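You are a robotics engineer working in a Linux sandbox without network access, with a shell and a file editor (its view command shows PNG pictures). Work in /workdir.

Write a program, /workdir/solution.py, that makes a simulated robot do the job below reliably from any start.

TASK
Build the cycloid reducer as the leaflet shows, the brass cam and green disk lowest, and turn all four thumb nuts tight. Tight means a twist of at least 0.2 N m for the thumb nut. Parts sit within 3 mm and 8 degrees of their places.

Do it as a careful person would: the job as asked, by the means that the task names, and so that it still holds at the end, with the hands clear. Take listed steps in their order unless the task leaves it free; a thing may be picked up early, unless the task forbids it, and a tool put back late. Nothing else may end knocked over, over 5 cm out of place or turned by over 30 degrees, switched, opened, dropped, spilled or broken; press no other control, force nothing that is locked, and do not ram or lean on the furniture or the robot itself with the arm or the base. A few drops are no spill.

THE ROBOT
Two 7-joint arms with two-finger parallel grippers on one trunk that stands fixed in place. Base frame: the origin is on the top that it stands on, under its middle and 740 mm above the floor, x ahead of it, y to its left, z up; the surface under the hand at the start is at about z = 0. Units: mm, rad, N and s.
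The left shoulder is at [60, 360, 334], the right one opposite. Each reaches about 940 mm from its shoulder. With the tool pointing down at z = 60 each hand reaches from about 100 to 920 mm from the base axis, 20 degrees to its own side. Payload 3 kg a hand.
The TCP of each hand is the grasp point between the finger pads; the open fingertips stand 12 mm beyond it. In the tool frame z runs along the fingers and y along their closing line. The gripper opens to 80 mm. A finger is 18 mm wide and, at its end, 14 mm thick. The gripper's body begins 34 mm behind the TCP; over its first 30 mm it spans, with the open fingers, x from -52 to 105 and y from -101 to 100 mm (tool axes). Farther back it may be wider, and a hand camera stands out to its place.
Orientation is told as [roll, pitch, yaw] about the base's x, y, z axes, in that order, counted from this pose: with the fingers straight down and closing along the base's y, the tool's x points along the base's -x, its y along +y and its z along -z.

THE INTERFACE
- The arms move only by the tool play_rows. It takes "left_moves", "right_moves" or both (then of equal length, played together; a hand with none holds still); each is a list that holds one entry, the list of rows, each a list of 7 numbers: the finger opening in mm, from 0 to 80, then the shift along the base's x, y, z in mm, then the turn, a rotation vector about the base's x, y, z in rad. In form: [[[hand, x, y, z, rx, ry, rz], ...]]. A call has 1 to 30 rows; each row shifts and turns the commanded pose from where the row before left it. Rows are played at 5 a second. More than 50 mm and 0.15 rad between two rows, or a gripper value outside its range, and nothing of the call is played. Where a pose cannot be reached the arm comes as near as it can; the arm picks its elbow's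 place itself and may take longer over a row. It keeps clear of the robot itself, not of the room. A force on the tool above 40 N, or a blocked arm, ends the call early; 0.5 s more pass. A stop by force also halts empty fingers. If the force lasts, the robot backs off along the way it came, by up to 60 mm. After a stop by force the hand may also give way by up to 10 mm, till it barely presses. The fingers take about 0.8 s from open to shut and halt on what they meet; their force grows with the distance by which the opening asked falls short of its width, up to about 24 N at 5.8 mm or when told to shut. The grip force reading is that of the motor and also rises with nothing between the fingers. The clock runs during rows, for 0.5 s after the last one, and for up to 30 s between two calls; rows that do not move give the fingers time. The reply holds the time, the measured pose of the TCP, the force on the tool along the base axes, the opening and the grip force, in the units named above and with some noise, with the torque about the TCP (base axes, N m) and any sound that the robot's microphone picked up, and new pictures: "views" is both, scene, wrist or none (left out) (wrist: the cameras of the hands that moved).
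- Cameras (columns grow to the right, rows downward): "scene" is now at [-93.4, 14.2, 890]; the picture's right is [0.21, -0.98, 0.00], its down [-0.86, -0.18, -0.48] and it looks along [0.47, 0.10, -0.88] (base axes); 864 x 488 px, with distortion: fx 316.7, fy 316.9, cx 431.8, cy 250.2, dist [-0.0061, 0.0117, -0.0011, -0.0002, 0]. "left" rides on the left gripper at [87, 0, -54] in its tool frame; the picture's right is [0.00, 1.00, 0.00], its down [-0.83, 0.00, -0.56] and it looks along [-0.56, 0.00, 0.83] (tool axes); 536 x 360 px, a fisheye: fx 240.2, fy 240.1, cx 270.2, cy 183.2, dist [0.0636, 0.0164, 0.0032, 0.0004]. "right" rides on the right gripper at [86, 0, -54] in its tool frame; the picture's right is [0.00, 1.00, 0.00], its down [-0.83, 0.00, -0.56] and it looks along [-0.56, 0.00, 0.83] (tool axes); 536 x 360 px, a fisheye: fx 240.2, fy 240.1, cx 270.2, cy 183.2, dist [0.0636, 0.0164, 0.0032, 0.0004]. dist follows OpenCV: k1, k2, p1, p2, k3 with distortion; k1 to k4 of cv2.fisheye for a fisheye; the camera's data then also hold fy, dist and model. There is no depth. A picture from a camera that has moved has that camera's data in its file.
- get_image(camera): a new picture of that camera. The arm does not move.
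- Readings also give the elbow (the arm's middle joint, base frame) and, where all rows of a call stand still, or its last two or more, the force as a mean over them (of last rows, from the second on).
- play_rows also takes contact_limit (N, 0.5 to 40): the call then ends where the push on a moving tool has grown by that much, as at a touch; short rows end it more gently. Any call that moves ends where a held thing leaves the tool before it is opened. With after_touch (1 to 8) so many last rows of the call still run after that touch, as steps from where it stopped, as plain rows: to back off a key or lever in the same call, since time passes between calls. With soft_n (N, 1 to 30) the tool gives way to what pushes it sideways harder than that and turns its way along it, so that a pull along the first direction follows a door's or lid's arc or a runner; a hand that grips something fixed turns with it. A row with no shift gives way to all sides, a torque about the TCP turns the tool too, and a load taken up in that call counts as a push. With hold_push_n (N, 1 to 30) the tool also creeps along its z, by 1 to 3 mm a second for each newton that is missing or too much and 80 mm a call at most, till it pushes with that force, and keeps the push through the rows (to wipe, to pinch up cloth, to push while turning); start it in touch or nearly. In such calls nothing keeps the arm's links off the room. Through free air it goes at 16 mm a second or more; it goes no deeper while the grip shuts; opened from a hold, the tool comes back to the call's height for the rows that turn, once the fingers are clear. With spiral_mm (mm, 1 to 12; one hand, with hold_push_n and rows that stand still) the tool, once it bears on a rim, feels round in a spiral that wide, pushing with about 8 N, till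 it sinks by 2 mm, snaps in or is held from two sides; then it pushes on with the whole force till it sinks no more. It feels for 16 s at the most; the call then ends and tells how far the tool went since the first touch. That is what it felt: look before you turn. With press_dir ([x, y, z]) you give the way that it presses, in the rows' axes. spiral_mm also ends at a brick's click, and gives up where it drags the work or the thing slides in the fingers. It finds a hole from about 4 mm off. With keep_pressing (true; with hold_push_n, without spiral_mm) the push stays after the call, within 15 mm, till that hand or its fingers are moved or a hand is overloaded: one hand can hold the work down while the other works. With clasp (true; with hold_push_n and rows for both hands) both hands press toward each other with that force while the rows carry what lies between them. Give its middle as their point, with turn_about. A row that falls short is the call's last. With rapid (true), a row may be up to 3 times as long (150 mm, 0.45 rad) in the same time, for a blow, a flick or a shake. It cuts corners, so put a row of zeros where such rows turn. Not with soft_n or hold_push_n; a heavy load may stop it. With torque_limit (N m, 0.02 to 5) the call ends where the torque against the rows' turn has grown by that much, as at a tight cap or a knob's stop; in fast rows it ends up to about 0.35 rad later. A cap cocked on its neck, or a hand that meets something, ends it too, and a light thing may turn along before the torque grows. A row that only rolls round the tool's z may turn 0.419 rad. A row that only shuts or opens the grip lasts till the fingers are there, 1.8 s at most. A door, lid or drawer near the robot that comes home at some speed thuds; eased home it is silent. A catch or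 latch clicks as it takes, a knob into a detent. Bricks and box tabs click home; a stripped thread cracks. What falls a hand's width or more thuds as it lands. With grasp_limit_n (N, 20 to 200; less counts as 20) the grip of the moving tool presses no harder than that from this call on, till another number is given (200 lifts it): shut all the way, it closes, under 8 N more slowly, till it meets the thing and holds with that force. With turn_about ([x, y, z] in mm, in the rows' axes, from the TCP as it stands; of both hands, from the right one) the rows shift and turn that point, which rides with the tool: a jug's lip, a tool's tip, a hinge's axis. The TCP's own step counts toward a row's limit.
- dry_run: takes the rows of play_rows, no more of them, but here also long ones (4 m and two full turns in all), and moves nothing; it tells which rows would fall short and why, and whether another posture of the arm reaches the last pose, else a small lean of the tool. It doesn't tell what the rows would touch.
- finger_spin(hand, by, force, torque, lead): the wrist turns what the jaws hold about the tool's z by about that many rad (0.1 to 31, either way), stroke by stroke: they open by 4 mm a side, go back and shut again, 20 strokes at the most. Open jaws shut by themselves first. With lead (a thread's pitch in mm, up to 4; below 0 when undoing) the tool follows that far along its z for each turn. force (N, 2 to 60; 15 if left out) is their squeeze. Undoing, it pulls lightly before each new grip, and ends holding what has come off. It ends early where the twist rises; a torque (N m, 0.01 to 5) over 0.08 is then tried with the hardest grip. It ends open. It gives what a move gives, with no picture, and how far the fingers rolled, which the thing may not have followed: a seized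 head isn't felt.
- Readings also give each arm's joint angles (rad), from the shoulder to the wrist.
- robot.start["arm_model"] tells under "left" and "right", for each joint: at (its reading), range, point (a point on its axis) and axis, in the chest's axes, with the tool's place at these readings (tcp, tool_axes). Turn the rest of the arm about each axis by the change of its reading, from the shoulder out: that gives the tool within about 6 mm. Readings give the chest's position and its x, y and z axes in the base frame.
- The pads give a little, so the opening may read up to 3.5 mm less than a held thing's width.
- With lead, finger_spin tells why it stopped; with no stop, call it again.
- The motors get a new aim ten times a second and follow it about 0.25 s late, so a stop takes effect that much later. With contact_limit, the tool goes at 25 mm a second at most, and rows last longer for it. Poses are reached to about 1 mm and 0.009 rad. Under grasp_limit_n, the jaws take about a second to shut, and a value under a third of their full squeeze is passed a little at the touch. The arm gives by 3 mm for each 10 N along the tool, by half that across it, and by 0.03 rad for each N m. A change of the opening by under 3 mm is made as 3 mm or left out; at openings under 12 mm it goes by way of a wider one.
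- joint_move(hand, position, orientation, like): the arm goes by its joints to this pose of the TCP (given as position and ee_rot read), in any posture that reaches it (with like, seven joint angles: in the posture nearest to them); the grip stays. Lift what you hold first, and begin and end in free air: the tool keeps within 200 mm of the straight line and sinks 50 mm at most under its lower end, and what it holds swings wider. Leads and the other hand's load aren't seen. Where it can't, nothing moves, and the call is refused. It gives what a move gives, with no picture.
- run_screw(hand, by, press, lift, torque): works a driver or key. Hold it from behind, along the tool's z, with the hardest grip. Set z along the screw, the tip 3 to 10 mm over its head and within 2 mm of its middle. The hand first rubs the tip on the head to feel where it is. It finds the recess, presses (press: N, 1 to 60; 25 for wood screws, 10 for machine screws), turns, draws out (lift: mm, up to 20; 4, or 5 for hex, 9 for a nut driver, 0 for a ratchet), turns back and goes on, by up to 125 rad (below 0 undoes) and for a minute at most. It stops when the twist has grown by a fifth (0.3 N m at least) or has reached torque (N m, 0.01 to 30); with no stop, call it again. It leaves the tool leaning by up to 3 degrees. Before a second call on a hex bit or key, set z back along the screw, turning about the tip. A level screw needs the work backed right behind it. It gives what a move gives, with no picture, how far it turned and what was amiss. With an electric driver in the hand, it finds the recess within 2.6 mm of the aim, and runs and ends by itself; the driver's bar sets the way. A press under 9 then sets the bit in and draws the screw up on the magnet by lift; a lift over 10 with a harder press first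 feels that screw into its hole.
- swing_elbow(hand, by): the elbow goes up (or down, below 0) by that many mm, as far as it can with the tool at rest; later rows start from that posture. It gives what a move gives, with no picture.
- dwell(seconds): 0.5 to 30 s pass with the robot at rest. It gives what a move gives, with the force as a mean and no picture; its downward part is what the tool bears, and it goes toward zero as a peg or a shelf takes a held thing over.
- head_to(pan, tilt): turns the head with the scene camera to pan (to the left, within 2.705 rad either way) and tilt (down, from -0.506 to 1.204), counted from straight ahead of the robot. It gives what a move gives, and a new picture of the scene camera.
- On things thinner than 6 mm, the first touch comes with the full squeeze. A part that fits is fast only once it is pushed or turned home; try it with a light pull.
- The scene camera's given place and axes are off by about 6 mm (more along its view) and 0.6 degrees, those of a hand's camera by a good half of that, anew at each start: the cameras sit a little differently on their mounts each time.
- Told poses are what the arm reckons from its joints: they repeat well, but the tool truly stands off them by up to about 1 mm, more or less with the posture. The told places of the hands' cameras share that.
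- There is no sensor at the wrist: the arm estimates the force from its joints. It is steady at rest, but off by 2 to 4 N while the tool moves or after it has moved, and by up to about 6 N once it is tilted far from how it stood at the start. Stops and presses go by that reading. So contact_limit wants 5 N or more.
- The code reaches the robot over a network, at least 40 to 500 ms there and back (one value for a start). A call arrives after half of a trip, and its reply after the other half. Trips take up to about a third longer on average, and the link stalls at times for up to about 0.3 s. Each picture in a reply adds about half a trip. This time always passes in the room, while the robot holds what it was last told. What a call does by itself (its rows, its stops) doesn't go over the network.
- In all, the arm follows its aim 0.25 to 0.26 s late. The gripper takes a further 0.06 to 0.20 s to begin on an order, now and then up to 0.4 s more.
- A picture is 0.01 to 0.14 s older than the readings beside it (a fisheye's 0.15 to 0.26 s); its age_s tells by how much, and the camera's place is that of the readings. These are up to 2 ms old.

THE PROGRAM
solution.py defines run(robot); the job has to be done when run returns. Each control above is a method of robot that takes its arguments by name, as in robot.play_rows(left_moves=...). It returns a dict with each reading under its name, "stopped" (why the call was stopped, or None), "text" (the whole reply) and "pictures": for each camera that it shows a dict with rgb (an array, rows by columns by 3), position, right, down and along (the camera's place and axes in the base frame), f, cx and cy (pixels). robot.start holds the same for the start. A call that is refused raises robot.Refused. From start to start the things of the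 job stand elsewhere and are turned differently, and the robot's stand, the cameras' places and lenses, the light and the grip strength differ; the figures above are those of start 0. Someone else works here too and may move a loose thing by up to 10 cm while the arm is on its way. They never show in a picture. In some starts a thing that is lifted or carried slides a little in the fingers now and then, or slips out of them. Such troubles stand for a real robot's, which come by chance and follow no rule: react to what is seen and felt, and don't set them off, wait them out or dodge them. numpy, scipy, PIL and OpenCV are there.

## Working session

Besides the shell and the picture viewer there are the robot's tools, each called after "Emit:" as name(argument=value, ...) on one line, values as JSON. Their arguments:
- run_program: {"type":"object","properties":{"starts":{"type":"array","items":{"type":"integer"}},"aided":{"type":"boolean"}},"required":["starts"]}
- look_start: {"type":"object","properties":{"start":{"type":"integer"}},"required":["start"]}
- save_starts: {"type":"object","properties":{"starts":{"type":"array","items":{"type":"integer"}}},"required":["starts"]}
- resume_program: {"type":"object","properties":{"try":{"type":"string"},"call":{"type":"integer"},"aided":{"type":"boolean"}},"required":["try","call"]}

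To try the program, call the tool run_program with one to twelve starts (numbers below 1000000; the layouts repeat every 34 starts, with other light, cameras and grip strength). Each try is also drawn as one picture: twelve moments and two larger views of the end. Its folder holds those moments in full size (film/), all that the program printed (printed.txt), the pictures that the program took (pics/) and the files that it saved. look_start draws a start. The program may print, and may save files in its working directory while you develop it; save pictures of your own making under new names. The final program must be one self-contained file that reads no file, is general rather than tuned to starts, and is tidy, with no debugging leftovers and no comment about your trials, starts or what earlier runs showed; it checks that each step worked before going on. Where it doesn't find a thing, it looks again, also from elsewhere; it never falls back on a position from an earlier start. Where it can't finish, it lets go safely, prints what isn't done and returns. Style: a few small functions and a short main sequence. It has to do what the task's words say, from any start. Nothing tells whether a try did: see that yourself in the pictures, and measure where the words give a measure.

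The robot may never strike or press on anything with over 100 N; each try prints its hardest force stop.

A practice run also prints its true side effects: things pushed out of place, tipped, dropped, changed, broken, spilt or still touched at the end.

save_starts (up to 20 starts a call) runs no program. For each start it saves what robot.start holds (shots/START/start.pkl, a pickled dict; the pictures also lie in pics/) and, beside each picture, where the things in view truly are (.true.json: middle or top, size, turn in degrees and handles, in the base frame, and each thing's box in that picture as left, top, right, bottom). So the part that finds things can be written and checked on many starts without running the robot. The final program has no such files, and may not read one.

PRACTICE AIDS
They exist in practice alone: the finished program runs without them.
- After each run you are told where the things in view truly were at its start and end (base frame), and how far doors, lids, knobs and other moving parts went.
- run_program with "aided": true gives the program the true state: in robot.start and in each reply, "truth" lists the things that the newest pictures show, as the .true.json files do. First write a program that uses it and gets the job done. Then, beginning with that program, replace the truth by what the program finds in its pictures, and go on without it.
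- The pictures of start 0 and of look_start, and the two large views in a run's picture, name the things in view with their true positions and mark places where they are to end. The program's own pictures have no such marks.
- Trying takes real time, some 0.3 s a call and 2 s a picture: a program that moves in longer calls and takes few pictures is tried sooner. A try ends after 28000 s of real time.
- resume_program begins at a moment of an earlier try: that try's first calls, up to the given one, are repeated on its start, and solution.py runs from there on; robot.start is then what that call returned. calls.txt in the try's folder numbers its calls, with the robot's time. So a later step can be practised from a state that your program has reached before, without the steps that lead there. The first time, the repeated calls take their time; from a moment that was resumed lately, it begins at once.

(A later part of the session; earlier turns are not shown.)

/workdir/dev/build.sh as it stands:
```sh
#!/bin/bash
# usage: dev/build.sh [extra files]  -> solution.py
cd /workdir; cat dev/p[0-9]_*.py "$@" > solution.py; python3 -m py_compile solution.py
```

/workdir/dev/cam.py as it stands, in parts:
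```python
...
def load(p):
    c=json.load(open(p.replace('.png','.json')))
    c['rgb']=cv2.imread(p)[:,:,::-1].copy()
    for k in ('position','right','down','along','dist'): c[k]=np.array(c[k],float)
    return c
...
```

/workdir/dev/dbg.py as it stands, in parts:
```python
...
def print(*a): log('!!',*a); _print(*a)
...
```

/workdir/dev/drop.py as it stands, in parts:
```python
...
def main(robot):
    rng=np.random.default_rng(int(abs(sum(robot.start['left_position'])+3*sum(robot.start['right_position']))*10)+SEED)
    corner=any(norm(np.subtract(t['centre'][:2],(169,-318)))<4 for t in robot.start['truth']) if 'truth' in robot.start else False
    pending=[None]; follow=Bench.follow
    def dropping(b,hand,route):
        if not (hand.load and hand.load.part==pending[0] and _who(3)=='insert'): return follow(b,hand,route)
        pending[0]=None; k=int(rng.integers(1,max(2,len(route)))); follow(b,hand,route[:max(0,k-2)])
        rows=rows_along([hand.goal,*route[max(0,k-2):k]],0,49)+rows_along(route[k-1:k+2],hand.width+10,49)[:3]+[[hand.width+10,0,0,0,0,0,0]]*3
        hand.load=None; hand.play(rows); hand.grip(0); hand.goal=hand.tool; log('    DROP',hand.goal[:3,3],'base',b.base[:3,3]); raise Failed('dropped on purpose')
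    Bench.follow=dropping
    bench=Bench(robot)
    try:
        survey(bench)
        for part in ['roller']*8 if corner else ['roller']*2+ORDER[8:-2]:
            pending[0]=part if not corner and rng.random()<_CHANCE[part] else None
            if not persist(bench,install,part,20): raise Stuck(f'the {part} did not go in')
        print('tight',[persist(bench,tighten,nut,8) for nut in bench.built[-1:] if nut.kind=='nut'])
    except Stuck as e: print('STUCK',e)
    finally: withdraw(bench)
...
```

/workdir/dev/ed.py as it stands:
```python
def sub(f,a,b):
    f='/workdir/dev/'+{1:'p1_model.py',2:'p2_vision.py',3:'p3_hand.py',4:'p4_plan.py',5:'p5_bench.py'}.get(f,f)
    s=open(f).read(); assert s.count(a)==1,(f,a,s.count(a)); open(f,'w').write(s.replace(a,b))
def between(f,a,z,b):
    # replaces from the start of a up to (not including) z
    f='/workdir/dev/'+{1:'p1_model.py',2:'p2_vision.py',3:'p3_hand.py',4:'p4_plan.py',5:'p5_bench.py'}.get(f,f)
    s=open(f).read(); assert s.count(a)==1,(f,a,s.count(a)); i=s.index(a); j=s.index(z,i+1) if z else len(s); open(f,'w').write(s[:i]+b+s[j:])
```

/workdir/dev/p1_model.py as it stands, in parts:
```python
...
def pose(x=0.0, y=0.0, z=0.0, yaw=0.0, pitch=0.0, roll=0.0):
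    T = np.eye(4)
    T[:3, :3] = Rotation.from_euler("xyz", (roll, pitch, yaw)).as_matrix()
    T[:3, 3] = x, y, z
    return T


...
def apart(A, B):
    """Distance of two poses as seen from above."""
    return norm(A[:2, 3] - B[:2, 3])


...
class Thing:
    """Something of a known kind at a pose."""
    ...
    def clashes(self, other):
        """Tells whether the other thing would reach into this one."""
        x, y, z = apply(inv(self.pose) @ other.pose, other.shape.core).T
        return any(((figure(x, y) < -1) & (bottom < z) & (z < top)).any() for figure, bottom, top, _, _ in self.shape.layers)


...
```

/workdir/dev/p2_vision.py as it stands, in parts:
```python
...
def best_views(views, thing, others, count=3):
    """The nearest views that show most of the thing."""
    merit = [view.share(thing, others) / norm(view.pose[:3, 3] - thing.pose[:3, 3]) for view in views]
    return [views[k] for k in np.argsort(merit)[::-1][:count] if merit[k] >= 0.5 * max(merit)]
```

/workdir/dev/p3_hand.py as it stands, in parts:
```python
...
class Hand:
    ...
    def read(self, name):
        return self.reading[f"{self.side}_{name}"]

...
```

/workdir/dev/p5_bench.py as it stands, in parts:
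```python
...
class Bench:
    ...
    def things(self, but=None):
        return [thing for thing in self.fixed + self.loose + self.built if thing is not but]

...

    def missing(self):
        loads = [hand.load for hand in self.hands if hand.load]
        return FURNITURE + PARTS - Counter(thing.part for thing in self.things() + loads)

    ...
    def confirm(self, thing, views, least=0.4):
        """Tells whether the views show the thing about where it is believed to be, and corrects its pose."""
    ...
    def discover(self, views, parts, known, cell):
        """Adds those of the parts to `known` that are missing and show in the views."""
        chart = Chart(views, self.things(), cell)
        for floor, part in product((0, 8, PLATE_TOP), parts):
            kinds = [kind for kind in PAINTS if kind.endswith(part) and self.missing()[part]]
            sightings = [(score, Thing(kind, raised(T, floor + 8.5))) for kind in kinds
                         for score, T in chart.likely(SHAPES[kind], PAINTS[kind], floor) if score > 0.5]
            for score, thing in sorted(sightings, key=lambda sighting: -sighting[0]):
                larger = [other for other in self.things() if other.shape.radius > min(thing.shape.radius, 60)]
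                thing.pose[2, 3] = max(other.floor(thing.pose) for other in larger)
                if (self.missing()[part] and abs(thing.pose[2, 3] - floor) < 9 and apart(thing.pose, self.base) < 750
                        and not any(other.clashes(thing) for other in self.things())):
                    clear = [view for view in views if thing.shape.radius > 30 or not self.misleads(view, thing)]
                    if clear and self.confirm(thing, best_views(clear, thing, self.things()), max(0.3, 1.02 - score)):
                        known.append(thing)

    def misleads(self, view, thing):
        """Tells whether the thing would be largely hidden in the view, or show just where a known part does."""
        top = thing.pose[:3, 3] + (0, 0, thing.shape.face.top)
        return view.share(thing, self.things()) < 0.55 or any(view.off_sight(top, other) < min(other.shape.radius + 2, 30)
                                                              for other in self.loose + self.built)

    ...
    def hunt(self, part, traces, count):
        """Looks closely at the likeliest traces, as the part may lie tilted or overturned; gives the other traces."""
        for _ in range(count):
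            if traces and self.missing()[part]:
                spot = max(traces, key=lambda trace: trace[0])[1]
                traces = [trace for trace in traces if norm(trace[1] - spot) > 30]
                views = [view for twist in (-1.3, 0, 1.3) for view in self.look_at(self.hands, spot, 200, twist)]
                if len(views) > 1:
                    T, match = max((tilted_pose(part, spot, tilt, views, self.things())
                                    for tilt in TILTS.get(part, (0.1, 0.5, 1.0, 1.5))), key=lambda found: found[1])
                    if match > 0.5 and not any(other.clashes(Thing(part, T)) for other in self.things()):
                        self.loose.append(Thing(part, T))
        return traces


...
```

```bash
cd /workdir/dev; python3 - <<'E'
exec(open('ed.py').read())
sub(5,'''    def missing(self):
''','''    def admits(self, thing):
        return not any(other.clashes(thing) for other in self.things())

    def missing(self):
''')
sub(5,'''                if (self.missing()[part] and abs(thing.pose[2, 3] - floor) < 9 and apart(thing.pose, self.base) < 750
                        and not any(other.clashes(thing) for other in self.things())):
                    clear = [view for view in views if thing.shape.radius > 30 or not self.misleads(view, thing)]
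                    if clear and self.confirm(thing, best_views(clear, thing, self.things()), max(0.3, 1.02 - score)):
                        known.append(thing)
''','''                if (self.missing()[part] and abs(thing.pose[2, 3] - floor) < 9 and apart(thing.pose, self.base) < 750
                        and self.admits(thing)):
                    clear = [view for view in views if thing.shape.radius > 30 or not self.misleads(view, thing)]
                    if (clear and self.confirm(thing, best_views(clear, thing, self.things()), max(0.3, 1.02 - score))
                            and self.admits(thing)):
                        known.append(thing)
''')
sub(5,'''if match > 0.5 and not any(other.clashes(Thing(part, T)) for other in self.things()):''','''if match > 0.5 and self.admits(Thing(part, T)):''')
import pickle
print(pickle.load(open('/workdir/shots/2/start.pkl','rb'))['left_position'])
E
python3 - <<'E'
import pickle
p=pickle.load(open('/workdir/shots/2/start.pkl','rb'))['left_position']
s=open('/workdir/dev/drop.py').read()
a=s.index("    corner=any"); b=s.index("\n",a)
s=s[:a]+f"    corner=norm(np.subtract(robot.start['left_position'],{list(map(float,p))}))<2"+s[b:]
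open('/workdir/dev/drop.py','w').write(s)
E
grep corner= drop.py; timeout 500 python3 t_smoke.py 32; ps aux | grep t_smoke | head -3
```

```text
[484.8, 12.4, 398.4]
    corner=norm(np.subtract(robot.start['left_position'],[484.8, 12.4, 398.4]))<2
  aside brass cam
  aside green disk
32 19 112
agent    12417  0.0  0.0   4320  2644 ?        S    13:24   0:00 grep t_smoke
```

```bash
cd /workdir; ls -la /tmp/s?.txt; tail -12 /tmp/sb.txt; pkill -f t_smoke; dev/build.sh dev/dbg.py dev/drop.py; python3 -c "import solution" && echo ok; rm -f log.txt
```

```text
-rw-r--r-- 1 agent agent 130 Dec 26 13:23 /tmp/sa.txt
-rw-r--r-- 1 agent agent 686 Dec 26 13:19 /tmp/sb.txt
28 19 97
  aside yellow disk
29 19 106
  aside yellow disk
30 19 94
31 19 67
Trying again: the brass cam cannot be reached from here.
STUCK the brass cam cannot be reached
32 8 54
  aside green disk
  aside yellow disk
33 19 66
ok
```

Emit:
run_program(starts=[2,19,21,22,23,24,26,32,34,27], aided=true)

```text
start 2: the program ran to its end; ended at 1996 s after 686 calls; force stops 0; side effects: none; picture: runs/043_start2/film.png
truly, at the start (base frame, mm): ring roller middle [206.0, -112.0, 11.0], turned -51.0 degrees; ring roller middle [515.0, -252.0, 11.0], turned 6.0 degrees; ring roller middle [398.0, -613.0, 11.0], turned 72.0 degrees; ring roller middle [198.0, -550.0, 11.0], turned 176.0 degrees; ring roller middle [475.0, -179.0, 11.0], turned 150.0 degrees; ring roller middle [258.0, -282.0, 11.0], turned 90.0 degrees; ring roller middle [159.0, -195.0, 11.0], turned -61.0 degrees; ring roller middle [169.0, -318.0, 11.0], turned -133.0 degrees; brass cam middle [126.0, -65.0, 5.0], turned 53.0 degrees; lobed disk middle [134.0, 167.0, 4.0], turned 136.0 degrees; steel cam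 middle [84.0, -11.0, 5.0], turned 99.0 degrees; lobed disk middle [393.0, 271.0, 4.0], turned 37.0 degrees; output flange middle [472.0, -68.0, 25.0], turned 50.0 degrees; ball bearing middle [429.0, -361.0, 6.0], turned 6.0 degrees; spider cover middle [461.0, 102.0, 4.0], turned -96.0 degrees; thumb nut middle [412.0, -298.0, 6.0], turned 14.0 degrees
truly, at the end (base frame, mm): ring roller middle [271.0, -190.0, 89.0], turned -158.0 degrees; ring roller middle [350.0, -110.0, 89.0], turned 39.0 degrees; ring roller middle [349.0, -189.0, 89.0], turned -173.0 degrees; ring roller middle [310.0, -94.0, 89.0], turned -27.0 degrees; ring roller middle [310.0, -206.0, 89.0], turned -179.0 degrees; ring roller middle [254.0, -150.0, 89.0], turned -125.0 degrees; ring roller middle [366.0, -150.0, 89.0], turned -163.0 degrees; ring roller middle [169.0, -318.0, 11.0], turned -133.0 degrees; brass cam middle [126.0, -65.0, 5.0], turned 53.0 degrees; lobed disk middle [134.0, 167.0, 4.0], turned 136.0 degrees; steel cam middle [84.0, -11.0, 5.0], turned 99.0 degrees; lobed disk middle [393.0, 271.0, 4.0], turned 37.0 degrees; output flange middle [472.0, -68.0, 25.0], turned 50.0 degrees; ball bearing middle [429.0, -361.0, 6.0], turned 6.0 degrees; spider cover middle [345.0, -281.0, 14.0], turned -174.0 degrees; thumb nut middle [412.0, -298.0, 6.0], turned 14.0 degrees
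Trying again: the roller is gone.
Trying again: the roller cannot be reached from here.
Trying again: the left hand did not get to its place.
Trying again: the part slipped out of the fingers.
Trying again: the roller cannot be reached from here.
Trying again: the left hand did not get to its place.
Trying again: the part slipped out of the fingers.
Trying again: the roller cannot be reached from here.
STUCK the roller cannot be reached
calls 686 cpu 837

start 19: the program ran to its end; ended at 717 s after 322 calls; force stops 0; side effects: none; picture: runs/043_start19/film.png
truly, at the start (base frame, mm): ring roller middle [369.0, -94.0, 11.0], turned 123.0 degrees; ring roller middle [192.0, 82.0, 11.0], turned -69.0 degrees; ring roller middle [274.0, -366.0, 11.0], turned 24.0 degrees; ring roller middle [464.0, -401.0, 11.0], turned 2.0 degrees; ring roller middle [497.0, 16.0, 11.0], turned -50.0 degrees; ring roller middle [145.0, -70.0, 11.0], turned 37.0 degrees; ring roller middle [473.0, -263.0, 11.0], turned 42.0 degrees; ring roller middle [194.0, -73.0, 11.0], turned -99.0 degrees; brass cam middle [162.0, 221.0, 5.0], turned 155.0 degrees; lobed disk middle [288.0, 254.0, 4.0], turned -47.0 degrees; steel cam middle [190.0, 36.0, 5.0], turned 166.0 degrees; lobed disk middle [250.0, 525.0, 4.0], turned 174.0 degrees; output flange middle [443.0, -73.0, 25.0], turned 176.0 degrees; ball bearing middle [642.0, -380.0, 6.0], turned 8.0 degrees; spider cover middle [464.0, 288.0, 4.0], turned -104.0 degrees; thumb nut middle [93.0, -210.0, 6.0], turned -67.0 degrees
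truly, at the end (base frame, mm): ring roller middle [254.0, 50.0, 89.0], turned 168.0 degrees; ring roller middle [408.0, -171.0, 9.0], turned 167.0 degrees; ring roller middle [274.0, -366.0, 11.0], turned 24.0 degrees; ring roller middle [464.0, -401.0, 11.0], turned 2.0 degrees; ring roller middle [497.0, 16.0, 11.0], turned -50.0 degrees; ring roller middle [145.0, -70.0, 11.0], turned 37.0 degrees; ring roller middle [473.0, -263.0, 11.0], turned 42.0 degrees; ring roller middle [366.0, 50.0, 89.0], turned -19.0 degrees; brass cam middle [310.0, 47.0, 83.0], turned -90.0 degrees; lobed disk middle [312.0, 46.0, 90.0], turned -142.0 degrees; steel cam middle [460.0, 90.0, 5.0], turned 37.0 degrees; lobed disk middle [250.0, 525.0, 4.0], turned 174.0 degrees; output flange middle [443.0, -73.0, 25.0], turned 176.0 degrees; ball bearing middle [642.0, -380.0, 6.0], turned 8.0 degrees; spider cover middle [464.0, 288.0, 4.0], turned -104.0 degrees; thumb nut middle [93.0, -210.0, 6.0], turned -67.0 degrees
Trying again: dropped on purpose.
Trying again: dropped on purpose.
Trying again: the green disk is not on its seat.
Trying again: the steel cam was missed.
Trying again: the steel cam is not quite where it was.
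Trying again: the green disk cannot be reached from here.
STUCK the green disk cannot be reached
calls 322 cpu 197

start 21: the program ran to its end; ended at 2064 s after 872 calls; force stops 1, the hardest at 40 N; side effects: none; picture: runs/043_start21/film.png
truly, at the start (base frame, mm): ring roller middle [436.0, 167.0, 11.0], turned -60.0 degrees; ring roller middle [616.0, -99.0, 11.0], turned 63.0 degrees; ring roller middle [337.0, 31.0, 11.0], turned 167.0 degrees; ring roller middle [513.0, -88.0, 11.0], turned 120.0 degrees; ring roller middle [521.0, 194.0, 11.0], turned -29.0 degrees; ring roller middle [353.0, -302.0, 11.0], turned -161.0 degrees; ring roller middle [369.0, -34.0, 11.0], turned -165.0 degrees; ring roller middle [80.0, -93.0, 11.0], turned -124.0 degrees; brass cam middle [463.0, 225.0, 5.0], turned -35.0 degrees; lobed disk middle [419.0, 550.0, 4.0], turned 44.0 degrees; steel cam middle [227.0, 318.0, 5.0], turned -122.0 degrees; lobed disk middle [207.0, 529.0, 4.0], turned 79.0 degrees; output flange middle [450.0, 92.0, 25.0], turned -97.0 degrees; ball bearing middle [414.0, -113.0, 6.0], turned -114.0 degrees; spider cover middle [452.0, 357.0, 4.0], turned -74.0 degrees; thumb nut middle [247.0, 38.0, 6.0], turned -37.0 degrees
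truly, at the end (base frame, mm): ring roller middle [350.0, 110.0, 89.0], turned -128.0 degrees; ring roller middle [616.0, -99.0, 11.0], turned 63.0 degrees; ring roller middle [254.0, 150.0, 89.0], turned 178.0 degrees; ring roller middle [513.0, -88.0, 11.0], turned 120.0 degrees; ring roller middle [521.0, 194.0, 11.0], turned -29.0 degrees; ring roller middle [353.0, -302.0, 11.0], turned -161.0 degrees; ring roller middle [369.0, -34.0, 11.0], turned -165.0 degrees; ring roller middle [80.0, -93.0, 11.0], turned -124.0 degrees; lobed disk middle [309.0, 148.0, 82.0], turned -39.0 degrees; lobed disk middle [310.0, 151.0, 91.0], turned -90.0 degrees; output flange middle [310.0, 150.0, 105.0], turned -91.0 degrees; ball bearing middle [310.0, 150.0, 108.0], turned -97.0 degrees; spider cover middle [311.0, 151.0, 107.0], turned -90.0 degrees; thumb nut middle [367.0, 93.0, 123.0], turned 170.0 degrees; thumb nut middle [367.0, 207.0, 117.0], turned 97.0 degrees; thumb nut middle [262.0, -272.0, 6.0], turned -129.0 degrees
Trying again: dropped on purpose.
Trying again: dropped on purpose.
Trying again: dropped on purpose.
Trying again: the nut is not on its seat.
tight [True]
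calls 872 cpu 516

start 22: the program ran to its end; ended at 1379 s after 599 calls; force stops 1, the hardest at 40 N; side effects: none; picture: runs/043_start22/film.png
truly, at the start (base frame, mm): ring roller middle [198.0, 159.0, 11.0], turned -40.0 degrees; ring roller middle [367.0, -207.0, 11.0], turned -166.0 degrees; ring roller middle [369.0, -156.0, 11.0], turned 92.0 degrees; ring roller middle [189.0, 92.0, 11.0], turned -160.0 degrees; ring roller middle [386.0, -323.0, 11.0], turned -174.0 degrees; ring roller middle [214.0, -41.0, 11.0], turned 150.0 degrees; ring roller middle [186.0, 17.0, 11.0], turned 164.0 degrees; ring roller middle [238.0, -337.0, 11.0], turned 132.0 degrees; brass cam middle [493.0, 90.0, 5.0], turned -122.0 degrees; lobed disk middle [219.0, 258.0, 4.0], turned 119.0 degrees; steel cam middle [129.0, 63.0, 5.0], turned 117.0 degrees; lobed disk middle [510.0, 405.0, 4.0], turned 49.0 degrees; output flange middle [457.0, -149.0, 25.0], turned 71.0 degrees; ball bearing middle [96.0, -96.0, 6.0], turned 9.0 degrees; spider cover middle [414.0, 222.0, 4.0], turned 32.0 degrees; thumb nut middle [596.0, -245.0, 6.0], turned -118.0 degrees
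truly, at the end (base frame, mm): ring roller middle [198.0, 159.0, 11.0], turned -40.0 degrees; ring roller middle [367.0, -207.0, 11.0], turned -166.0 degrees; ring roller middle [369.0, -156.0, 11.0], turned 92.0 degrees; ring roller middle [366.0, 50.0, 89.0], turned -105.0 degrees; ring roller middle [386.0, -323.0, 11.0], turned -174.0 degrees; ring roller middle [214.0, -41.0, 11.0], turned 150.0 degrees; ring roller middle [310.0, 106.0, 89.0], turned -110.0 degrees; ring roller middle [238.0, -337.0, 11.0], turned 132.0 degrees; lobed disk middle [311.0, 46.0, 82.0], turned 116.0 degrees; lobed disk middle [311.0, 52.0, 91.0], turned -38.0 degrees; output flange middle [311.0, 50.0, 105.0], turned 65.0 degrees; ball bearing middle [276.0, 13.0, 97.0], turned 6.0 degrees; spider cover middle [414.0, 222.0, 4.0], turned 32.0 degrees; thumb nut middle [596.0, -245.0, 6.0], turned -118.0 degrees; thumb nut middle [424.0, 32.0, 6.0], turned -110.0 degrees; thumb nut middle [362.0, -100.0, 6.0], turned -162.0 degrees
Trying again: dropped on purpose.
Trying again: the yellow disk is not on its seat.
Trying again: dropped on purpose.
Trying again: dropped on purpose.
STUCK the bearing was not found
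calls 599 cpu 333

start 23: the program ran to its end; ended at 423 s after 208 calls; force stops 0; side effects: none; picture: runs/043_start23/film.png
truly, at the start (base frame, mm): ring roller middle [120.0, -21.0, 11.0], turned 142.0 degrees; ring roller middle [459.0, 154.0, 11.0], turned 22.0 degrees; ring roller middle [208.0, -3.0, 11.0], turned -82.0 degrees; ring roller middle [305.0, -427.0, 11.0], turned 74.0 degrees; ring roller middle [391.0, -201.0, 11.0], turned 1.0 degrees; ring roller middle [522.0, -40.0, 11.0], turned -3.0 degrees; ring roller middle [351.0, -150.0, 11.0], turned 18.0 degrees; ring roller middle [449.0, -341.0, 11.0], turned 84.0 degrees; brass cam middle [367.0, 240.0, 5.0], turned -103.0 degrees; lobed disk middle [209.0, 248.0, 4.0], turned 71.0 degrees; steel cam middle [514.0, 107.0, 5.0], turned 83.0 degrees; lobed disk middle [221.0, 470.0, 4.0], turned -59.0 degrees; output flange middle [425.0, -140.0, 25.0], turned -90.0 degrees; ball bearing middle [411.0, -261.0, 6.0], turned -117.0 degrees; spider cover middle [450.0, -13.0, 4.0], turned -175.0 degrees; thumb nut middle [551.0, -285.0, 6.0], turned -60.0 degrees
truly, at the end (base frame, mm): ring roller middle [120.0, -21.0, 11.0], turned 142.0 degrees; ring roller middle [366.0, 50.0, 89.0], turned 22.0 degrees; ring roller middle [254.0, 50.0, 89.0], turned -13.0 degrees; ring roller middle [305.0, -427.0, 11.0], turned 74.0 degrees; ring roller middle [391.0, -201.0, 11.0], turned 1.0 degrees; ring roller middle [522.0, -40.0, 11.0], turned -3.0 degrees; ring roller middle [351.0, -150.0, 11.0], turned 18.0 degrees; ring roller middle [449.0, -341.0, 11.0], turned 84.0 degrees; brass cam middle [310.0, 47.0, 83.0], turned -89.0 degrees; lobed disk middle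 [309.0, 51.0, 91.0], turned 125.0 degrees; steel cam middle [514.0, 107.0, 5.0], turned 83.0 degrees; lobed disk middle [221.0, 470.0, 4.0], turned -59.0 degrees; output flange middle [425.0, -140.0, 25.0], turned -90.0 degrees; ball bearing middle [411.0, -261.0, 6.0], turned -117.0 degrees; spider cover middle [400.0, 272.0, 4.0], turned -158.0 degrees; thumb nut middle [551.0, -285.0, 6.0], turned -60.0 degrees
Trying again: dropped on purpose.
Trying again: the green disk cannot be reached from here.
STUCK the green disk cannot be reached
calls 208 cpu 94

start 24: the program ran to its end; ended at 1311 s after 570 calls; force stops 0; side effects: none; picture: runs/043_start24/film.png
truly, at the start (base frame, mm): ring roller middle [214.0, 121.0, 11.0], turned 49.0 degrees; ring roller middle [419.0, 156.0, 11.0], turned 179.0 degrees; ring roller middle [561.0, -128.0, 11.0], turned -71.0 degrees; ring roller middle [120.0, -5.0, 11.0], turned 170.0 degrees; ring roller middle [148.0, 64.0, 11.0], turned 93.0 degrees; ring roller middle [470.0, 37.0, 11.0], turned -169.0 degrees; ring roller middle [436.0, -8.0, 11.0], turned -156.0 degrees; ring roller middle [157.0, -284.0, 11.0], turned -49.0 degrees; brass cam middle [407.0, 254.0, 5.0], turned 127.0 degrees; lobed disk middle [236.0, 323.0, 4.0], turned -92.0 degrees; steel cam middle [416.0, 576.0, 5.0], turned 174.0 degrees; lobed disk middle [158.0, 551.0, 4.0], turned 22.0 degrees; output flange middle [398.0, -85.0, 25.0], turned 26.0 degrees; ball bearing middle [142.0, -220.0, 6.0], turned 152.0 degrees; spider cover middle [421.0, 389.0, 4.0], turned -178.0 degrees; thumb nut middle [485.0, -181.0, 6.0], turned 101.0 degrees
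truly, at the end (base frame, mm): ring roller middle [169.0, 102.0, 9.0], turned 88.0 degrees; ring roller middle [254.0, 150.0, 89.0], turned 144.0 degrees; ring roller middle [561.0, -128.0, 11.0], turned -71.0 degrees; ring roller middle [120.0, -5.0, 11.0], turned 170.0 degrees; ring roller middle [310.0, 206.0, 89.0], turned 127.0 degrees; ring roller middle [470.0, 37.0, 11.0], turned -169.0 degrees; ring roller middle [436.0, -8.0, 11.0], turned -156.0 degrees; ring roller middle [157.0, -284.0, 11.0], turned -49.0 degrees; lobed disk middle [311.0, 148.0, 82.0], turned -141.0 degrees; lobed disk middle [308.0, 154.0, 91.0], turned 168.0 degrees; output flange middle [310.0, 150.0, 105.0], turned 64.0 degrees; ball bearing middle [310.0, 150.0, 108.0], turned 124.0 degrees; spider cover middle [310.0, 151.0, 107.0], turned 90.0 degrees; thumb nut middle [253.0, 93.0, 117.0], turned 132.0 degrees; thumb nut middle [539.0, -217.0, 6.0], turned -152.0 degrees; thumb nut middle [352.0, -329.0, 6.0], turned -177.0 degrees
Trying again: dropped on purpose.
Trying again: dropped on purpose.
Trying again: dropped on purpose.
Trying again: the part slipped out of the fingers.
Trying again: dropped on purpose.
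Trying again: dropped on purpose.
tight [True]
calls 570 cpu 113

start 26: the program ran to its end; ended at 798 s after 396 calls; force stops 0; side effects: none; picture: runs/043_start26/film.png
truly, at the start (base frame, mm): ring roller middle [445.0, -288.0, 11.0], turned -113.0 degrees; ring roller middle [302.0, -415.0, 17.0], turned -119.0 degrees; ring roller middle [430.0, -377.0, 11.0], turned -27.0 degrees; ring roller middle [393.0, -319.0, 11.0], turned 76.0 degrees; ring roller middle [328.0, -557.0, 11.0], turned -63.0 degrees; ring roller middle [191.0, -212.0, 11.0], turned -37.0 degrees; ring roller middle [433.0, -249.0, 11.0], turned -9.0 degrees; ring roller middle [168.0, -126.0, 11.0], turned -104.0 degrees; brass cam middle [410.0, 105.0, 5.0], turned 4.0 degrees; lobed disk middle [126.0, -27.0, 4.0], turned 62.0 degrees; steel cam middle [105.0, 217.0, 5.0], turned 173.0 degrees; lobed disk middle [288.0, 122.0, 4.0], turned 43.0 degrees; output flange middle [469.0, -52.0, 25.0], turned 159.0 degrees; ball bearing middle [483.0, -613.0, 6.0], turned 58.0 degrees; spider cover middle [522.0, 154.0, 4.0], turned -179.0 degrees; thumb nut middle [301.0, -496.0, 6.0], turned -140.0 degrees
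truly, at the end (base frame, mm): ring roller middle [349.0, -110.0, 89.0], turned -124.0 degrees; ring roller middle [302.0, -415.0, 17.0], turned -119.0 degrees; ring roller middle [431.0, -377.0, 11.0], turned -27.0 degrees; ring roller middle [401.0, -323.0, 11.0], turned 84.0 degrees; ring roller middle [328.0, -557.0, 11.0], turned -63.0 degrees; ring roller middle [200.0, -30.0, 11.0], turned -10.0 degrees; ring roller middle [352.0, -798.0, 9.0], turned 81.0 degrees; ring roller middle [366.0, -150.0, 89.0], turned -173.0 degrees; brass cam middle [310.0, -153.0, 83.0], turned -91.0 degrees; lobed disk middle [307.0, -154.0, 90.0], turned 12.0 degrees; steel cam middle [105.0, 217.0, 5.0], turned 173.0 degrees; lobed disk middle [288.0, 122.0, 4.0], turned 43.0 degrees; output flange middle [469.0, -52.0, 25.0], turned 159.0 degrees; ball bearing middle [483.0, -613.0, 6.0], turned 58.0 degrees; spider cover middle [522.0, 154.0, 4.0], turned -179.0 degrees; thumb nut middle [301.0, -496.0, 6.0], turned -140.0 degrees
Trying again: dropped on purpose.
Trying again: the roller is not quite where it was.
Trying again: dropped on purpose.
Trying again: the green disk is gone.
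Trying again: the green disk is not on its seat.
Trying again: the green disk cannot be reached from here.
STUCK the green disk cannot be reached
calls 396 cpu 234

start 32: the program ran to its end; ended at 1376 s after 642 calls; force stops 0; side effects: none; picture: runs/043_start32/film.png
truly, at the start (base frame, mm): ring roller middle [111.0, 20.0, 11.0], turned 103.0 degrees; ring roller middle [445.0, -299.0, 11.0], turned 144.0 degrees; ring roller middle [218.0, -114.0, 11.0], turned 24.0 degrees; ring roller middle [148.0, -151.0, 11.0], turned -36.0 degrees; ring roller middle [405.0, -16.0, 11.0], turned -56.0 degrees; ring roller middle [318.0, -294.0, 17.0], turned 30.0 degrees; ring roller middle [187.0, -7.0, 11.0], turned -33.0 degrees; ring roller middle [50.0, -104.0, 11.0], turned -104.0 degrees; brass cam middle [208.0, 52.0, 5.0], turned -150.0 degrees; lobed disk middle [215.0, 466.0, 4.0], turned 140.0 degrees; steel cam middle [513.0, 364.0, 5.0], turned 118.0 degrees; lobed disk middle [393.0, 431.0, 4.0], turned -84.0 degrees; output flange middle [493.0, -145.0, 25.0], turned -180.0 degrees; ball bearing middle [309.0, -373.0, 6.0], turned 138.0 degrees; spider cover middle [380.0, 231.0, 4.0], turned -105.0 degrees; thumb nut middle [498.0, 28.0, 6.0], turned 89.0 degrees
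truly, at the end (base frame, mm): ring roller middle [111.0, 20.0, 11.0], turned 103.0 degrees; ring roller middle [445.0, -299.0, 11.0], turned 144.0 degrees; ring roller middle [218.0, -114.0, 11.0], turned 24.0 degrees; ring roller middle [148.0, -151.0, 11.0], turned -36.0 degrees; ring roller middle [254.0, 50.0, 89.0], turned -29.0 degrees; ring roller middle [318.0, -294.0, 17.0], turned 30.0 degrees; ring roller middle [366.0, 50.0, 89.0], turned -143.0 degrees; ring roller middle [50.0, -104.0, 11.0], turned -104.0 degrees; lobed disk middle [311.0, 46.0, 82.0], turned 117.0 degrees; lobed disk middle [309.0, 52.0, 91.0], turned -142.0 degrees; output flange middle [308.0, 50.0, 105.0], turned -141.0 degrees; ball bearing middle [309.0, 50.0, 108.0], turned -166.0 degrees; spider cover middle [309.0, 51.0, 107.0], turned -180.0 degrees; thumb nut middle [253.0, 107.0, 123.0], turned 170.0 degrees; thumb nut middle [602.0, -274.0, 6.0], turned -120.0 degrees; thumb nut middle [367.0, 107.0, 117.0], turned -10.0 degrees
Trying again: the roller is gone.
Trying again: dropped on purpose.
Trying again: dropped on purpose.
Trying again: dropped on purpose.
Trying again: the yellow disk is not on its seat.
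Trying again: dropped on purpose.
Trying again: dropped on purpose.
Trying again: dropped on purpose.
tight [True]
calls 642 cpu 295

start 34: the program ran to its end; ended at 579 s after 294 calls; force stops 0; side effects: none; picture: runs/043_start34/film.png
truly, at the start (base frame, mm): ring roller middle [474.0, -75.0, 11.0], turned -143.0 degrees; ring roller middle [381.0, 250.0, 11.0], turned 65.0 degrees; ring roller middle [483.0, -258.0, 11.0], turned 158.0 degrees; ring roller middle [174.0, -188.0, 11.0], turned 86.0 degrees; ring roller middle [186.0, 186.0, 11.0], turned -83.0 degrees; ring roller middle [138.0, 151.0, 11.0], turned 52.0 degrees; ring roller middle [202.0, 67.0, 11.0], turned -37.0 degrees; ring roller middle [514.0, 67.0, 11.0], turned 7.0 degrees; brass cam middle [202.0, 590.0, 5.0], turned 43.0 degrees; lobed disk middle [354.0, 548.0, 4.0], turned -170.0 degrees; steel cam middle [478.0, 193.0, 5.0], turned 58.0 degrees; lobed disk middle [247.0, 388.0, 4.0], turned -9.0 degrees; output flange middle [418.0, 49.0, 25.0], turned 168.0 degrees; ball bearing middle [91.0, -165.0, 6.0], turned -36.0 degrees; spider cover middle [419.0, 356.0, 4.0], turned -168.0 degrees; thumb nut middle [262.0, -329.0, 6.0], turned -37.0 degrees
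truly, at the end (base frame, mm): ring roller middle [474.0, -75.0, 11.0], turned -143.0 degrees; ring roller middle [310.0, 94.0, 89.0], turned -47.0 degrees; ring roller middle [483.0, -258.0, 11.0], turned 158.0 degrees; ring roller middle [174.0, -188.0, 11.0], turned 86.0 degrees; ring roller middle [231.0, 190.0, 9.0], turned -52.0 degrees; ring roller middle [138.0, 151.0, 11.0], turned 52.0 degrees; ring roller middle [254.0, 150.0, 89.0], turned -138.0 degrees; ring roller middle [514.0, 67.0, 11.0], turned 7.0 degrees; brass cam middle [310.0, 147.0, 83.0], turned -87.0 degrees; lobed disk middle [310.0, 145.0, 82.0], turned 65.0 degrees; steel cam middle [478.0, 193.0, 5.0], turned 58.0 degrees; lobed disk middle [247.0, 388.0, 4.0], turned -9.0 degrees; output flange middle [440.0, 9.0, 25.0], turned 173.0 degrees; ball bearing middle [91.0, -165.0, 6.0], turned -36.0 degrees; spider cover middle [419.0, 356.0, 4.0], turned -168.0 degrees; thumb nut middle [262.0, -329.0, 6.0], turned -37.0 degrees
Trying again: dropped on purpose.
Trying again: the brass cam is gone.
Trying again: dropped on purpose.
Trying again: the green disk cannot be reached from here.
STUCK the green disk cannot be reached
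calls 294 cpu 100

start 27: the program ran to its end; ended at 1446 s after 641 calls; force stops 0; side effects: none; picture: runs/043_start27/film.png
truly, at the start (base frame, mm): ring roller middle [175.0, -140.0, 11.0], turned -114.0 degrees; ring roller middle [249.0, -24.0, 11.0], turned 9.0 degrees; ring roller middle [439.0, -194.0, 11.0], turned 20.0 degrees; ring roller middle [556.0, -332.0, 11.0], turned -158.0 degrees; ring roller middle [280.0, -182.0, 17.0], turned -149.0 degrees; ring roller middle [313.0, -24.0, 11.0], turned 112.0 degrees; ring roller middle [284.0, -237.0, 17.0], turned 151.0 degrees; ring roller middle [503.0, -21.0, 11.0], turned 117.0 degrees; brass cam middle [434.0, 90.0, 5.0], turned 102.0 degrees; lobed disk middle [150.0, 112.0, 4.0], turned 0.0 degrees; steel cam middle [433.0, 156.0, 5.0], turned 52.0 degrees; lobed disk middle [384.0, 583.0, 4.0], turned -108.0 degrees; output flange middle [407.0, -89.0, 25.0], turned 120.0 degrees; ball bearing middle [184.0, -11.0, 6.0], turned 89.0 degrees; spider cover middle [453.0, 336.0, 4.0], turned 91.0 degrees; thumb nut middle [385.0, -220.0, 6.0], turned -82.0 degrees
truly, at the end (base frame, mm): ring roller middle [175.0, -140.0, 11.0], turned -114.0 degrees; ring roller middle [254.0, 100.0, 89.0], turned 20.0 degrees; ring roller middle [439.0, -194.0, 11.0], turned 20.0 degrees; ring roller middle [556.0, -332.0, 11.0], turned -158.0 degrees; ring roller middle [280.0, -182.0, 17.0], turned -149.0 degrees; ring roller middle [366.0, 100.0, 89.0], turned 121.0 degrees; ring roller middle [284.0, -237.0, 17.0], turned 151.0 degrees; ring roller middle [503.0, -21.0, 11.0], turned 117.0 degrees; brass cam middle [310.0, 97.0, 83.0], turned -92.0 degrees;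 lobed disk middle [309.0, 96.0, 82.0], turned 64.0 degrees; steel cam middle [422.0, 138.0, 15.0], turned 34.0 degrees; lobed disk middle [384.0, 583.0, 4.0], turned -108.0 degrees; output flange middle [407.0, -89.0, 25.0], turned 120.0 degrees; ball bearing middle [184.0, -11.0, 6.0], turned 89.0 degrees; spider cover middle [453.0, 336.0, 4.0], turned 91.0 degrees; thumb nut middle [385.0, -220.0, 6.0], turned -82.0 degrees
Trying again: the part slipped out of the fingers.
Trying again: dropped on purpose.
Trying again: the part slipped out of the fingers.
STUCK the steel cam was not found
calls 641 cpu 402
```

```bash
cd /workdir; cat dev/f.sh; for s in 19 23 34; do echo "=== $s"; dev/f.sh 043 $s | cut -c1-200 | tail -45; done
```

```text
#!/bin/bash
# f.sh RUN START -> filtered log
grep -v "pic \|confirm<discover" /workdir/runs/$1_start$2/log.txt | sed 's/  */ /g;s/l changed by as much as was asked; the commanded pose now lies on the row.s line, as far along as the tool got/TOUCH/;s/ol passed its limit at/HIT/;s/(the readings are from after the stop); the commanded pose is now the measured one//;s/2 (\w* hand): it sank and bears again.*/SANK/' | cut -c1-${W:-190}
=== 19
 > grasp right steel cam [188.8 35.4 -0. ] tilt 0.00 grip [0] polar [ 415.9 72.1 16.3 -134.9 -14.3 -0. ] call 257
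 fit confirm<notice steel cam 0.01 [-0.3 -0.4 -0. -0. -0. -0. ] at [193.1 37.1 -0. ]
!! Trying again: the steel cam is not quite where it was.
 > install GREEN DISK call 260
 joint_move right [1.827, 0.093, -0.476, 2.641, -0.452, 0.485, 2.068] None
 joint_move right [1.827, 0.093, -0.476, 2.641, -0.45, 0.485, 2.066] None
 > grasp right steel cam [219.3 88.1 -0. ] tilt 0.00 grip [1] polar [ 472.9 71.1 17.3 -110.6 -25.1 -11.4] call 263
 feel_to [ 0.2 0.5 -0.2 -0.3 0.1 0.1] r [ 202.2 88.3 49.3] F [ 0.7 -0.3 -1.1] w 38.0 el 86 
 fit confirm<close_in steel cam 0.76 [ 0.9 0.2 -0. 0. -0. 2.2] at [219.8 88.5 -0. ]
 fit confirm<close_in steel cam 0.83 [ 0.3 0.1 -0. 0. 0. 3.8] at [220.1 88.4 -0. ]
 feel_to [-0.1 -0.1 -0.1 -0.1 0.2 -0. ] r [ 213.7 88. 27.2] F [ 0.6 0.7 0.9] w 38.0 el 109 
 feel_to [ 0. -0.1 -0.1 -0.1 0.2 -0. ] r [ 213.8 88. 17.2] F [ 0.8 0.3 -0.6] w 38.0 el 111 
 grip r [ 213.7 88. 17.3] F [ 0.9 0.3 -0.6] w 28.5 el 111 
 fit inspect steel cam 0.84 [ 0.4 0.1 -0.3 0. -0.4 0.8] at [ 2. 0.1 18.8]
 best_of inspect steel cam [33]/79
 fit inspect steel cam 0.85 [ 0.1 0.2 -0. 0.1 -0. -1. ] at [ 1.8 0.1 18.9]
 > put_aside tilt 0.00 call 274
 joint_move right [2.112, 0.51, -0.756, 2.496, -0.628, 0.215, 2.011] None
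 feel_to [-0.1 0.1 1.1 -0.1 -0.1 -0.2] r [ 464.3 95.4 17.3] F [-0.2 -0.5 0.2] w 28.5 el 17 
 < put_aside cpu 46
 < install cpu 71
 > install GREEN DISK call 282
 joint_move right [0.236, -0.34, -0.185, 1.838, -0.056, 1.639, 0.056] None
 joint_move right [0.021, -0.333, -0.017, 1.84, 0.0, 1.637, 0.005] None
 > grasp left lying roller [200.9 -8.1 0. ] tilt 0.00 grip [2] polar [392.8 -68.8 19.3 -8.4 22.1 16.4] call 287
 feel_to [-0.3 0.5 1. -0.2 -0.1 0. ] l [192.9 -14.4 52.5] F [ 1.7 0.1 1.2] w 27.8 el 81 
 fit confirm<close_in lying roller 0.83 [ 0.2 -0.1 -0. -0. -0. -0.5] at [197.9 -7.1 0. ]
 fit confirm<close_in lying roller 0.75 [-0.1 0.1 0. -0. -0. 0.3] at [198. -7.1 0. ]
 feel_to [-0.5 0.2 0.6 -0.2 -0.1 0.2] l [198.7 -5. 29.9] F [ 0.8 -1.1 1. ] w 27.8 el 89 
 feel_to [-0.1 0.1 0.8 -0.3 -0.1 0.2] l [199.1 -5.1 20.1] F [ 1.6 0.4 0.7] w 27.8 el 92 
 grip l [199.1 -5. 20.1] F [ 1.7 0.2 0.9] w 16.8 el 92 
 fit inspect roller 0.86 [-0.1 -0.4 0.2 -1. 0.4 0. ] at [ 2.5 -0.3 13.6]
 > put_aside tilt 1.57 call 298
 feel_to [-0.2 0.7 1.6 -0.1 -0.1 -0.2] l [ 400.6 -166.9 20.1] F [ 1.7 0. 1.1] w 16.8 el 68 
 > install GREEN DISK call 304
 joint_move left [1.115, 0.827, -0.03, 1.508, -0.305, 1.182, -0.553] None
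 joint_move left [0.131, -0.337, -0.105, 1.84, -0.037, 1.637, 0.023] None
 joint_move left [0.002, -0.335, -0.003, 1.84, -0.003, 1.635, -0.009] None
!! Trying again: the green disk cannot be reached from here.
 > install GREEN DISK call 311
 joint_move right [0.651, -0.003, 0.304, 2.442, 0.0, 0.703, -1.642] None
!! STUCK the green disk cannot be reached
 joint_move right [0.887, -0.103, 0.126, 2.553, 0.021, 0.689, -0.005] None
 joint_move right [0.885, -0.103, 0.126, 2.553, 0.021, 0.689, -0.005] None
 joint_move right [0.03, -0.335, -0.023, 1.841, -0.007, 1.632, 0.005] None
=== 23
 fit inspect brass cam 1.00 [-0.1 -0.1 -0.1 -0.1 0.1 -0.1] at [-2.1 -0.1 15.3]
 fit true_seat BASE 0.80 [ 0.4 0. -0.3 0. 0. -0. ] at [310.3 50.5 -0.4]
 feel_to [-0.6 0.3 1. 0.3 0.2 -0.1] r [ 311. 46.3 93.9] F [-2.2 4.5 -1.1] w 29.1 el 0 
 best_of check_seat brass cam [0]/7
 fit check_seat brass cam 0.94 [ 0.2 0.4 -0.4 -0.6 0.4 0.3] at [ 310.8 47.3 77.2]
 > install GREEN DISK call 142
 > grasp right green disk [ 210.9 248.5 0.1] tilt 0.00 grip [0] polar [610.7 78.5 17.1 -13.8 0. -0.1] call 144
 feel_to [ 0.3 -0.2 0.2 0.2 -0.3 0.1] r [ 181.6 238.5 52.3] F [-1. 1.6 -1.8] w 46.0 el 22 
 fit confirm<close_in green disk 0.86 [-0.1 0.2 -0.1 0. 0. 0. ] at [ 210.3 248.8 0. ]
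 fit confirm<close_in green disk 0.87 [ 0.1 -0.1 -0.1 -0. -0. -0. ] at [210.2 248.9 -0.1]
 feel_to [ 0.3 -0.6 0.7 0.3 -0.3 0. ] r [ 181.7 238. 27.6] F [-0.8 0.9 -1.3] w 46.0 el 22 
 feel_to [ 0.4 -0.3 0.8 0.3 -0.3 0. ] r [ 181.8 238.3 17.7] F [-2.1 2.2 -0.6] w 46.0 el 24 
 grip r [ 181.8 238.3 17.8] F [-2.1 2.1 -0.8] w 34.8 el 24 
 fit inspect green disk 0.71 [-0.7 0.1 -0.6 0. -0.2 -1. ] at [ -0. -30.8 18.7]
 fit inspect green disk 0.71 [-0.1 -0. -0.1 -0.2 -0.1 0. ] at [ 0. -30.9 18.8]
 grip r [ 297.6 18.9 148.7] F [-1.3 -0.4 -1.7] w 0.0 el 2 
 DROP [ 297.6 18.9 148.7] base [309.9 50.5 -0.2]
!! Trying again: dropped on purpose.
 > install GREEN DISK call 160
 joint_move right [0.972, -0.241, 0.049, 2.793, 0.016, 0.593, 0.012] None
 tilted green disk 0.39 [ 308.4 49.1 91.3] tilt 0.02 call 176
 tilted green disk 0.54 [ 308.8 50.8 92. ] tilt 0.19 call 176
 tilted green disk 0.33 [ 299.4 48.4 101.9] tilt 0.97 call 176
 tilted green disk 0.36 [ 303.7 48.7 103. ] tilt 1.47 call 176
 > grasp right cover [449.9 -11.9 -0. ] tilt 0.00 grip [0] polar [ 493.4 36.8 13.7 13.8 0. 0. ] call 177
 feel_to [ 0. 0.5 0.1 -0.1 -0. 0. ] r [455.5 -65.1 48.7] F [-1.8 1.2 -1.3] w 23.9 el 36 
 fit confirm<close_in cover 0.97 [ 0.3 0.1 0. 0. 0. 0. ] at [450.4 -13.1 0. ]
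 fit confirm<close_in cover 0.97 [-0.2 -0. 0. 0. 0.1 -0. ] at [450.4 -13. 0.1]
 feel_to [ 0.3 0.7 -0.3 -0.2 -0. 0. ] r [455.8 -65.1 23.3] F [ 0.6 -1. 1. ] w 23.9 el 37 
 feel_to [-0.2 0.3 -0.3 -0.2 -0. 0. ] r [455.3 -65.5 13.3] F [ 0.3 -0.2 -1.4] w 23.9 el 37 
 grip r [455.3 -65.6 13.2] F [ 0.3 -0.5 -0.9] w 17.4 el 37 
 fit inspect cover 0.98 [ 0.4 -0.2 0.3 -0.2 0.2 0.1] at [-52.5 -0. 12.8]
 > put_aside tilt 0.00 call 188
 feel_to [ 0.1 -0. 0.7 0.3 0.1 -0.3] r [ 419.8 221.9 13. ] F [-1.2 -0.4 2.3] w 17.7 el 20 
 < install cpu 42
 > install GREEN DISK call 194
 joint_move right [0.272, -0.344, -0.216, 1.838, -0.07, 1.644, 0.066] None
 joint_move right [0.007, -0.335, -0.007, 1.84, 0.0, 1.641, 0.003] None
!! Trying again: the green disk cannot be reached from here.
 > install GREEN DISK call 197
 joint_move right [0.648, -0.005, 0.319, 2.445, 0.002, 0.705, -1.646] None
!! STUCK the green disk cannot be reached
 joint_move right [0.876, -0.079, 0.155, 2.534, 0.021, 0.682, 0.0] None
 joint_move right [0.876, -0.079, 0.157, 2.534, 0.021, 0.682, 0.0] None
 joint_move right [-0.005, -0.339, 0.003, 1.847, 0.002, 1.632, -0.002] None
=== 34
 best_of check_seat brass cam [1]/7
 fit check_seat brass cam 0.86 [-0.4 0.5 -2.7 -0.1 -0.4 0.2] at [ 309.7 148.1 78.2]
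 > install GREEN DISK call 214
 joint_move left [0.26, 0.028, 0.606, 2.597, -0.367, 1.03, -0.323] None
 joint_move left [0.258, 0.028, 0.607, 2.597, -0.367, 1.03, -0.321] None
 joint_move left [0.661, -0.178, 0.077, 2.608, 0.017, 1.11, 0.003] None
 joint_move left [0.408, -0.248, -0.005, 2.798, -0.003, 0.588, -1.789] None
 joint_move left [0.93, -0.169, 0.059, 2.623, 0.009, 1.288, 0.009] None
 > grasp left green disk [ 352.3 548.8 0. ] tilt 0.00 grip [0] polar [375.1 35.1 17. -18.5 0. -0. ] call 236
 feel_to [ 0.3 -0.3 0.2 -0.2 -0. 0.1] l [ 367. 574.9 52.2] F [ 0. 0.8 -1.6] w 46.1 el 60 
 fit confirm<close_in green disk 0.74 [-0.2 0.4 -0. -0. -0. 0. ] at [351.7 548.4 -0. ]
 fit confirm<close_in green disk 0.74 [ 0.1 -0.2 -0. -0. -0. 0. ] at [351.9 548.4 -0. ]
 feel_to [-0.6 -0.5 0. -0.2 0. 0. ] l [ 365.8 574.8 27. ] F [ 0.1 0.6 -0.9] w 46.1 el 65 
 feel_to [ 0.5 0.2 0.2 -0.2 0. 0. ] l [ 366.9 575.5 17.2] F [-0.8 -0.1 0.2] w 46.1 el 65 
 grip l [ 367. 575.4 17.2] F [-0.7 0. 0.3] w 35.2 el 65 
 fit inspect green disk 0.54 [ 0.2 -0.5 -0.9 -0.3 0.2 -0.2] at [ -0. -31. 18.1]
 fit inspect green disk 0.63 [ 0. -0. -0.3 -0.1 -0.5 -0. ] at [ -0. -31. 18.4]
 joint_move left [-0.445, 0.215, -0.122, 2.775, 0.192, 0.159, -1.246] None
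 joint_move left [-0.578, 0.211, -0.023, 2.779, 0.059, 0.155, -1.15] None
 grip l [ 323.6 119.3 133.1] F [-0.7 -0.5 -0.2] w 0.0 el 30 
 DROP [ 323.6 119.3 133.1] base [ 310. 150.4 0.1]
!! Trying again: dropped on purpose.
 > install GREEN DISK call 254
 joint_move left [0.625, -0.138, 0.127, 2.871, 0.04, 0.398, -1.972] None
 joint_move left [0.735, -0.138, 0.005, 2.871, -0.002, 0.398, -1.943] None
 > grasp left flange [417.8 50.1 -0. ] tilt 0.00 grip [0] polar [473.4 -40.9 43.5 3.8 0. 0. ] call 260
 feel_to [-0.3 -0.2 -0.1 0.2 0.1 -0. ] l [ 417.3 49.3 78.4] F [ 0.4 0.3 0.1] w 52.8 el 17 
 fit confirm<close_in flange 0.72 [-0.3 -0.3 -0. -0. 0. -0.3] at [417.4 49.9 -0.1]
 fit confirm<close_in flange 0.73 [ 0. 0.1 -0. 0. 0. 0.2] at [417.4 49.8 -0.1]
 feel_to [ 0.3 -0.6 -0.2 0.2 0. -0. ] l [ 417.7 49.2 53.2] F [-1.1 0.7 0.7] w 52.8 el 19 
 feel_to [ 0.1 -0.2 0.1 0.2 0. -0. ] l [ 417.5 49.6 43.5] F [-0.7 0.7 -0.4] w 52.8 el 19 
 grip l [ 417.6 49.6 43.5] F [-1. 0.6 -0.2] w 39.5 el 19 
 fit inspect flange 0.71 [ 0.2 0.5 0.3 0.3 -0.1 0.3] at [-0.3 0.2 43.3]
 fit inspect flange 0.71 [-0. 0.1 0. 0.1 0. 0.1] at [-0.4 0.2 43.3]
 best_of inspect flange [12]/28
 fit inspect flange 0.71 [-0. 0.1 0. 0.1 0. 0.1] at [-0.4 0.2 43.3]
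 > put_aside tilt 0.01 call 271
 feel_to [ 0.1 -0.5 1.6 0.1 -0.1 -0.1] l [ 440. 9.8 43.6] F [-1.2 -0.5 -2.1] w 39.5 el 19 TOUCH
 > install GREEN DISK call 277
!! Trying again: the green disk cannot be reached from here.
 > install GREEN DISK call 278
 joint_move right [0.932, 0.098, -0.017, 2.18, 0.0, 0.862, -1.4] None
!! STUCK the green disk cannot be reached
 joint_move right [0.632, -0.166, 0.005, 2.208, 0.0, 1.101, 0.009] None
 joint_move right [0.003, -0.337, -0.003, 1.841, -0.002, 1.637, -0.002] None
```

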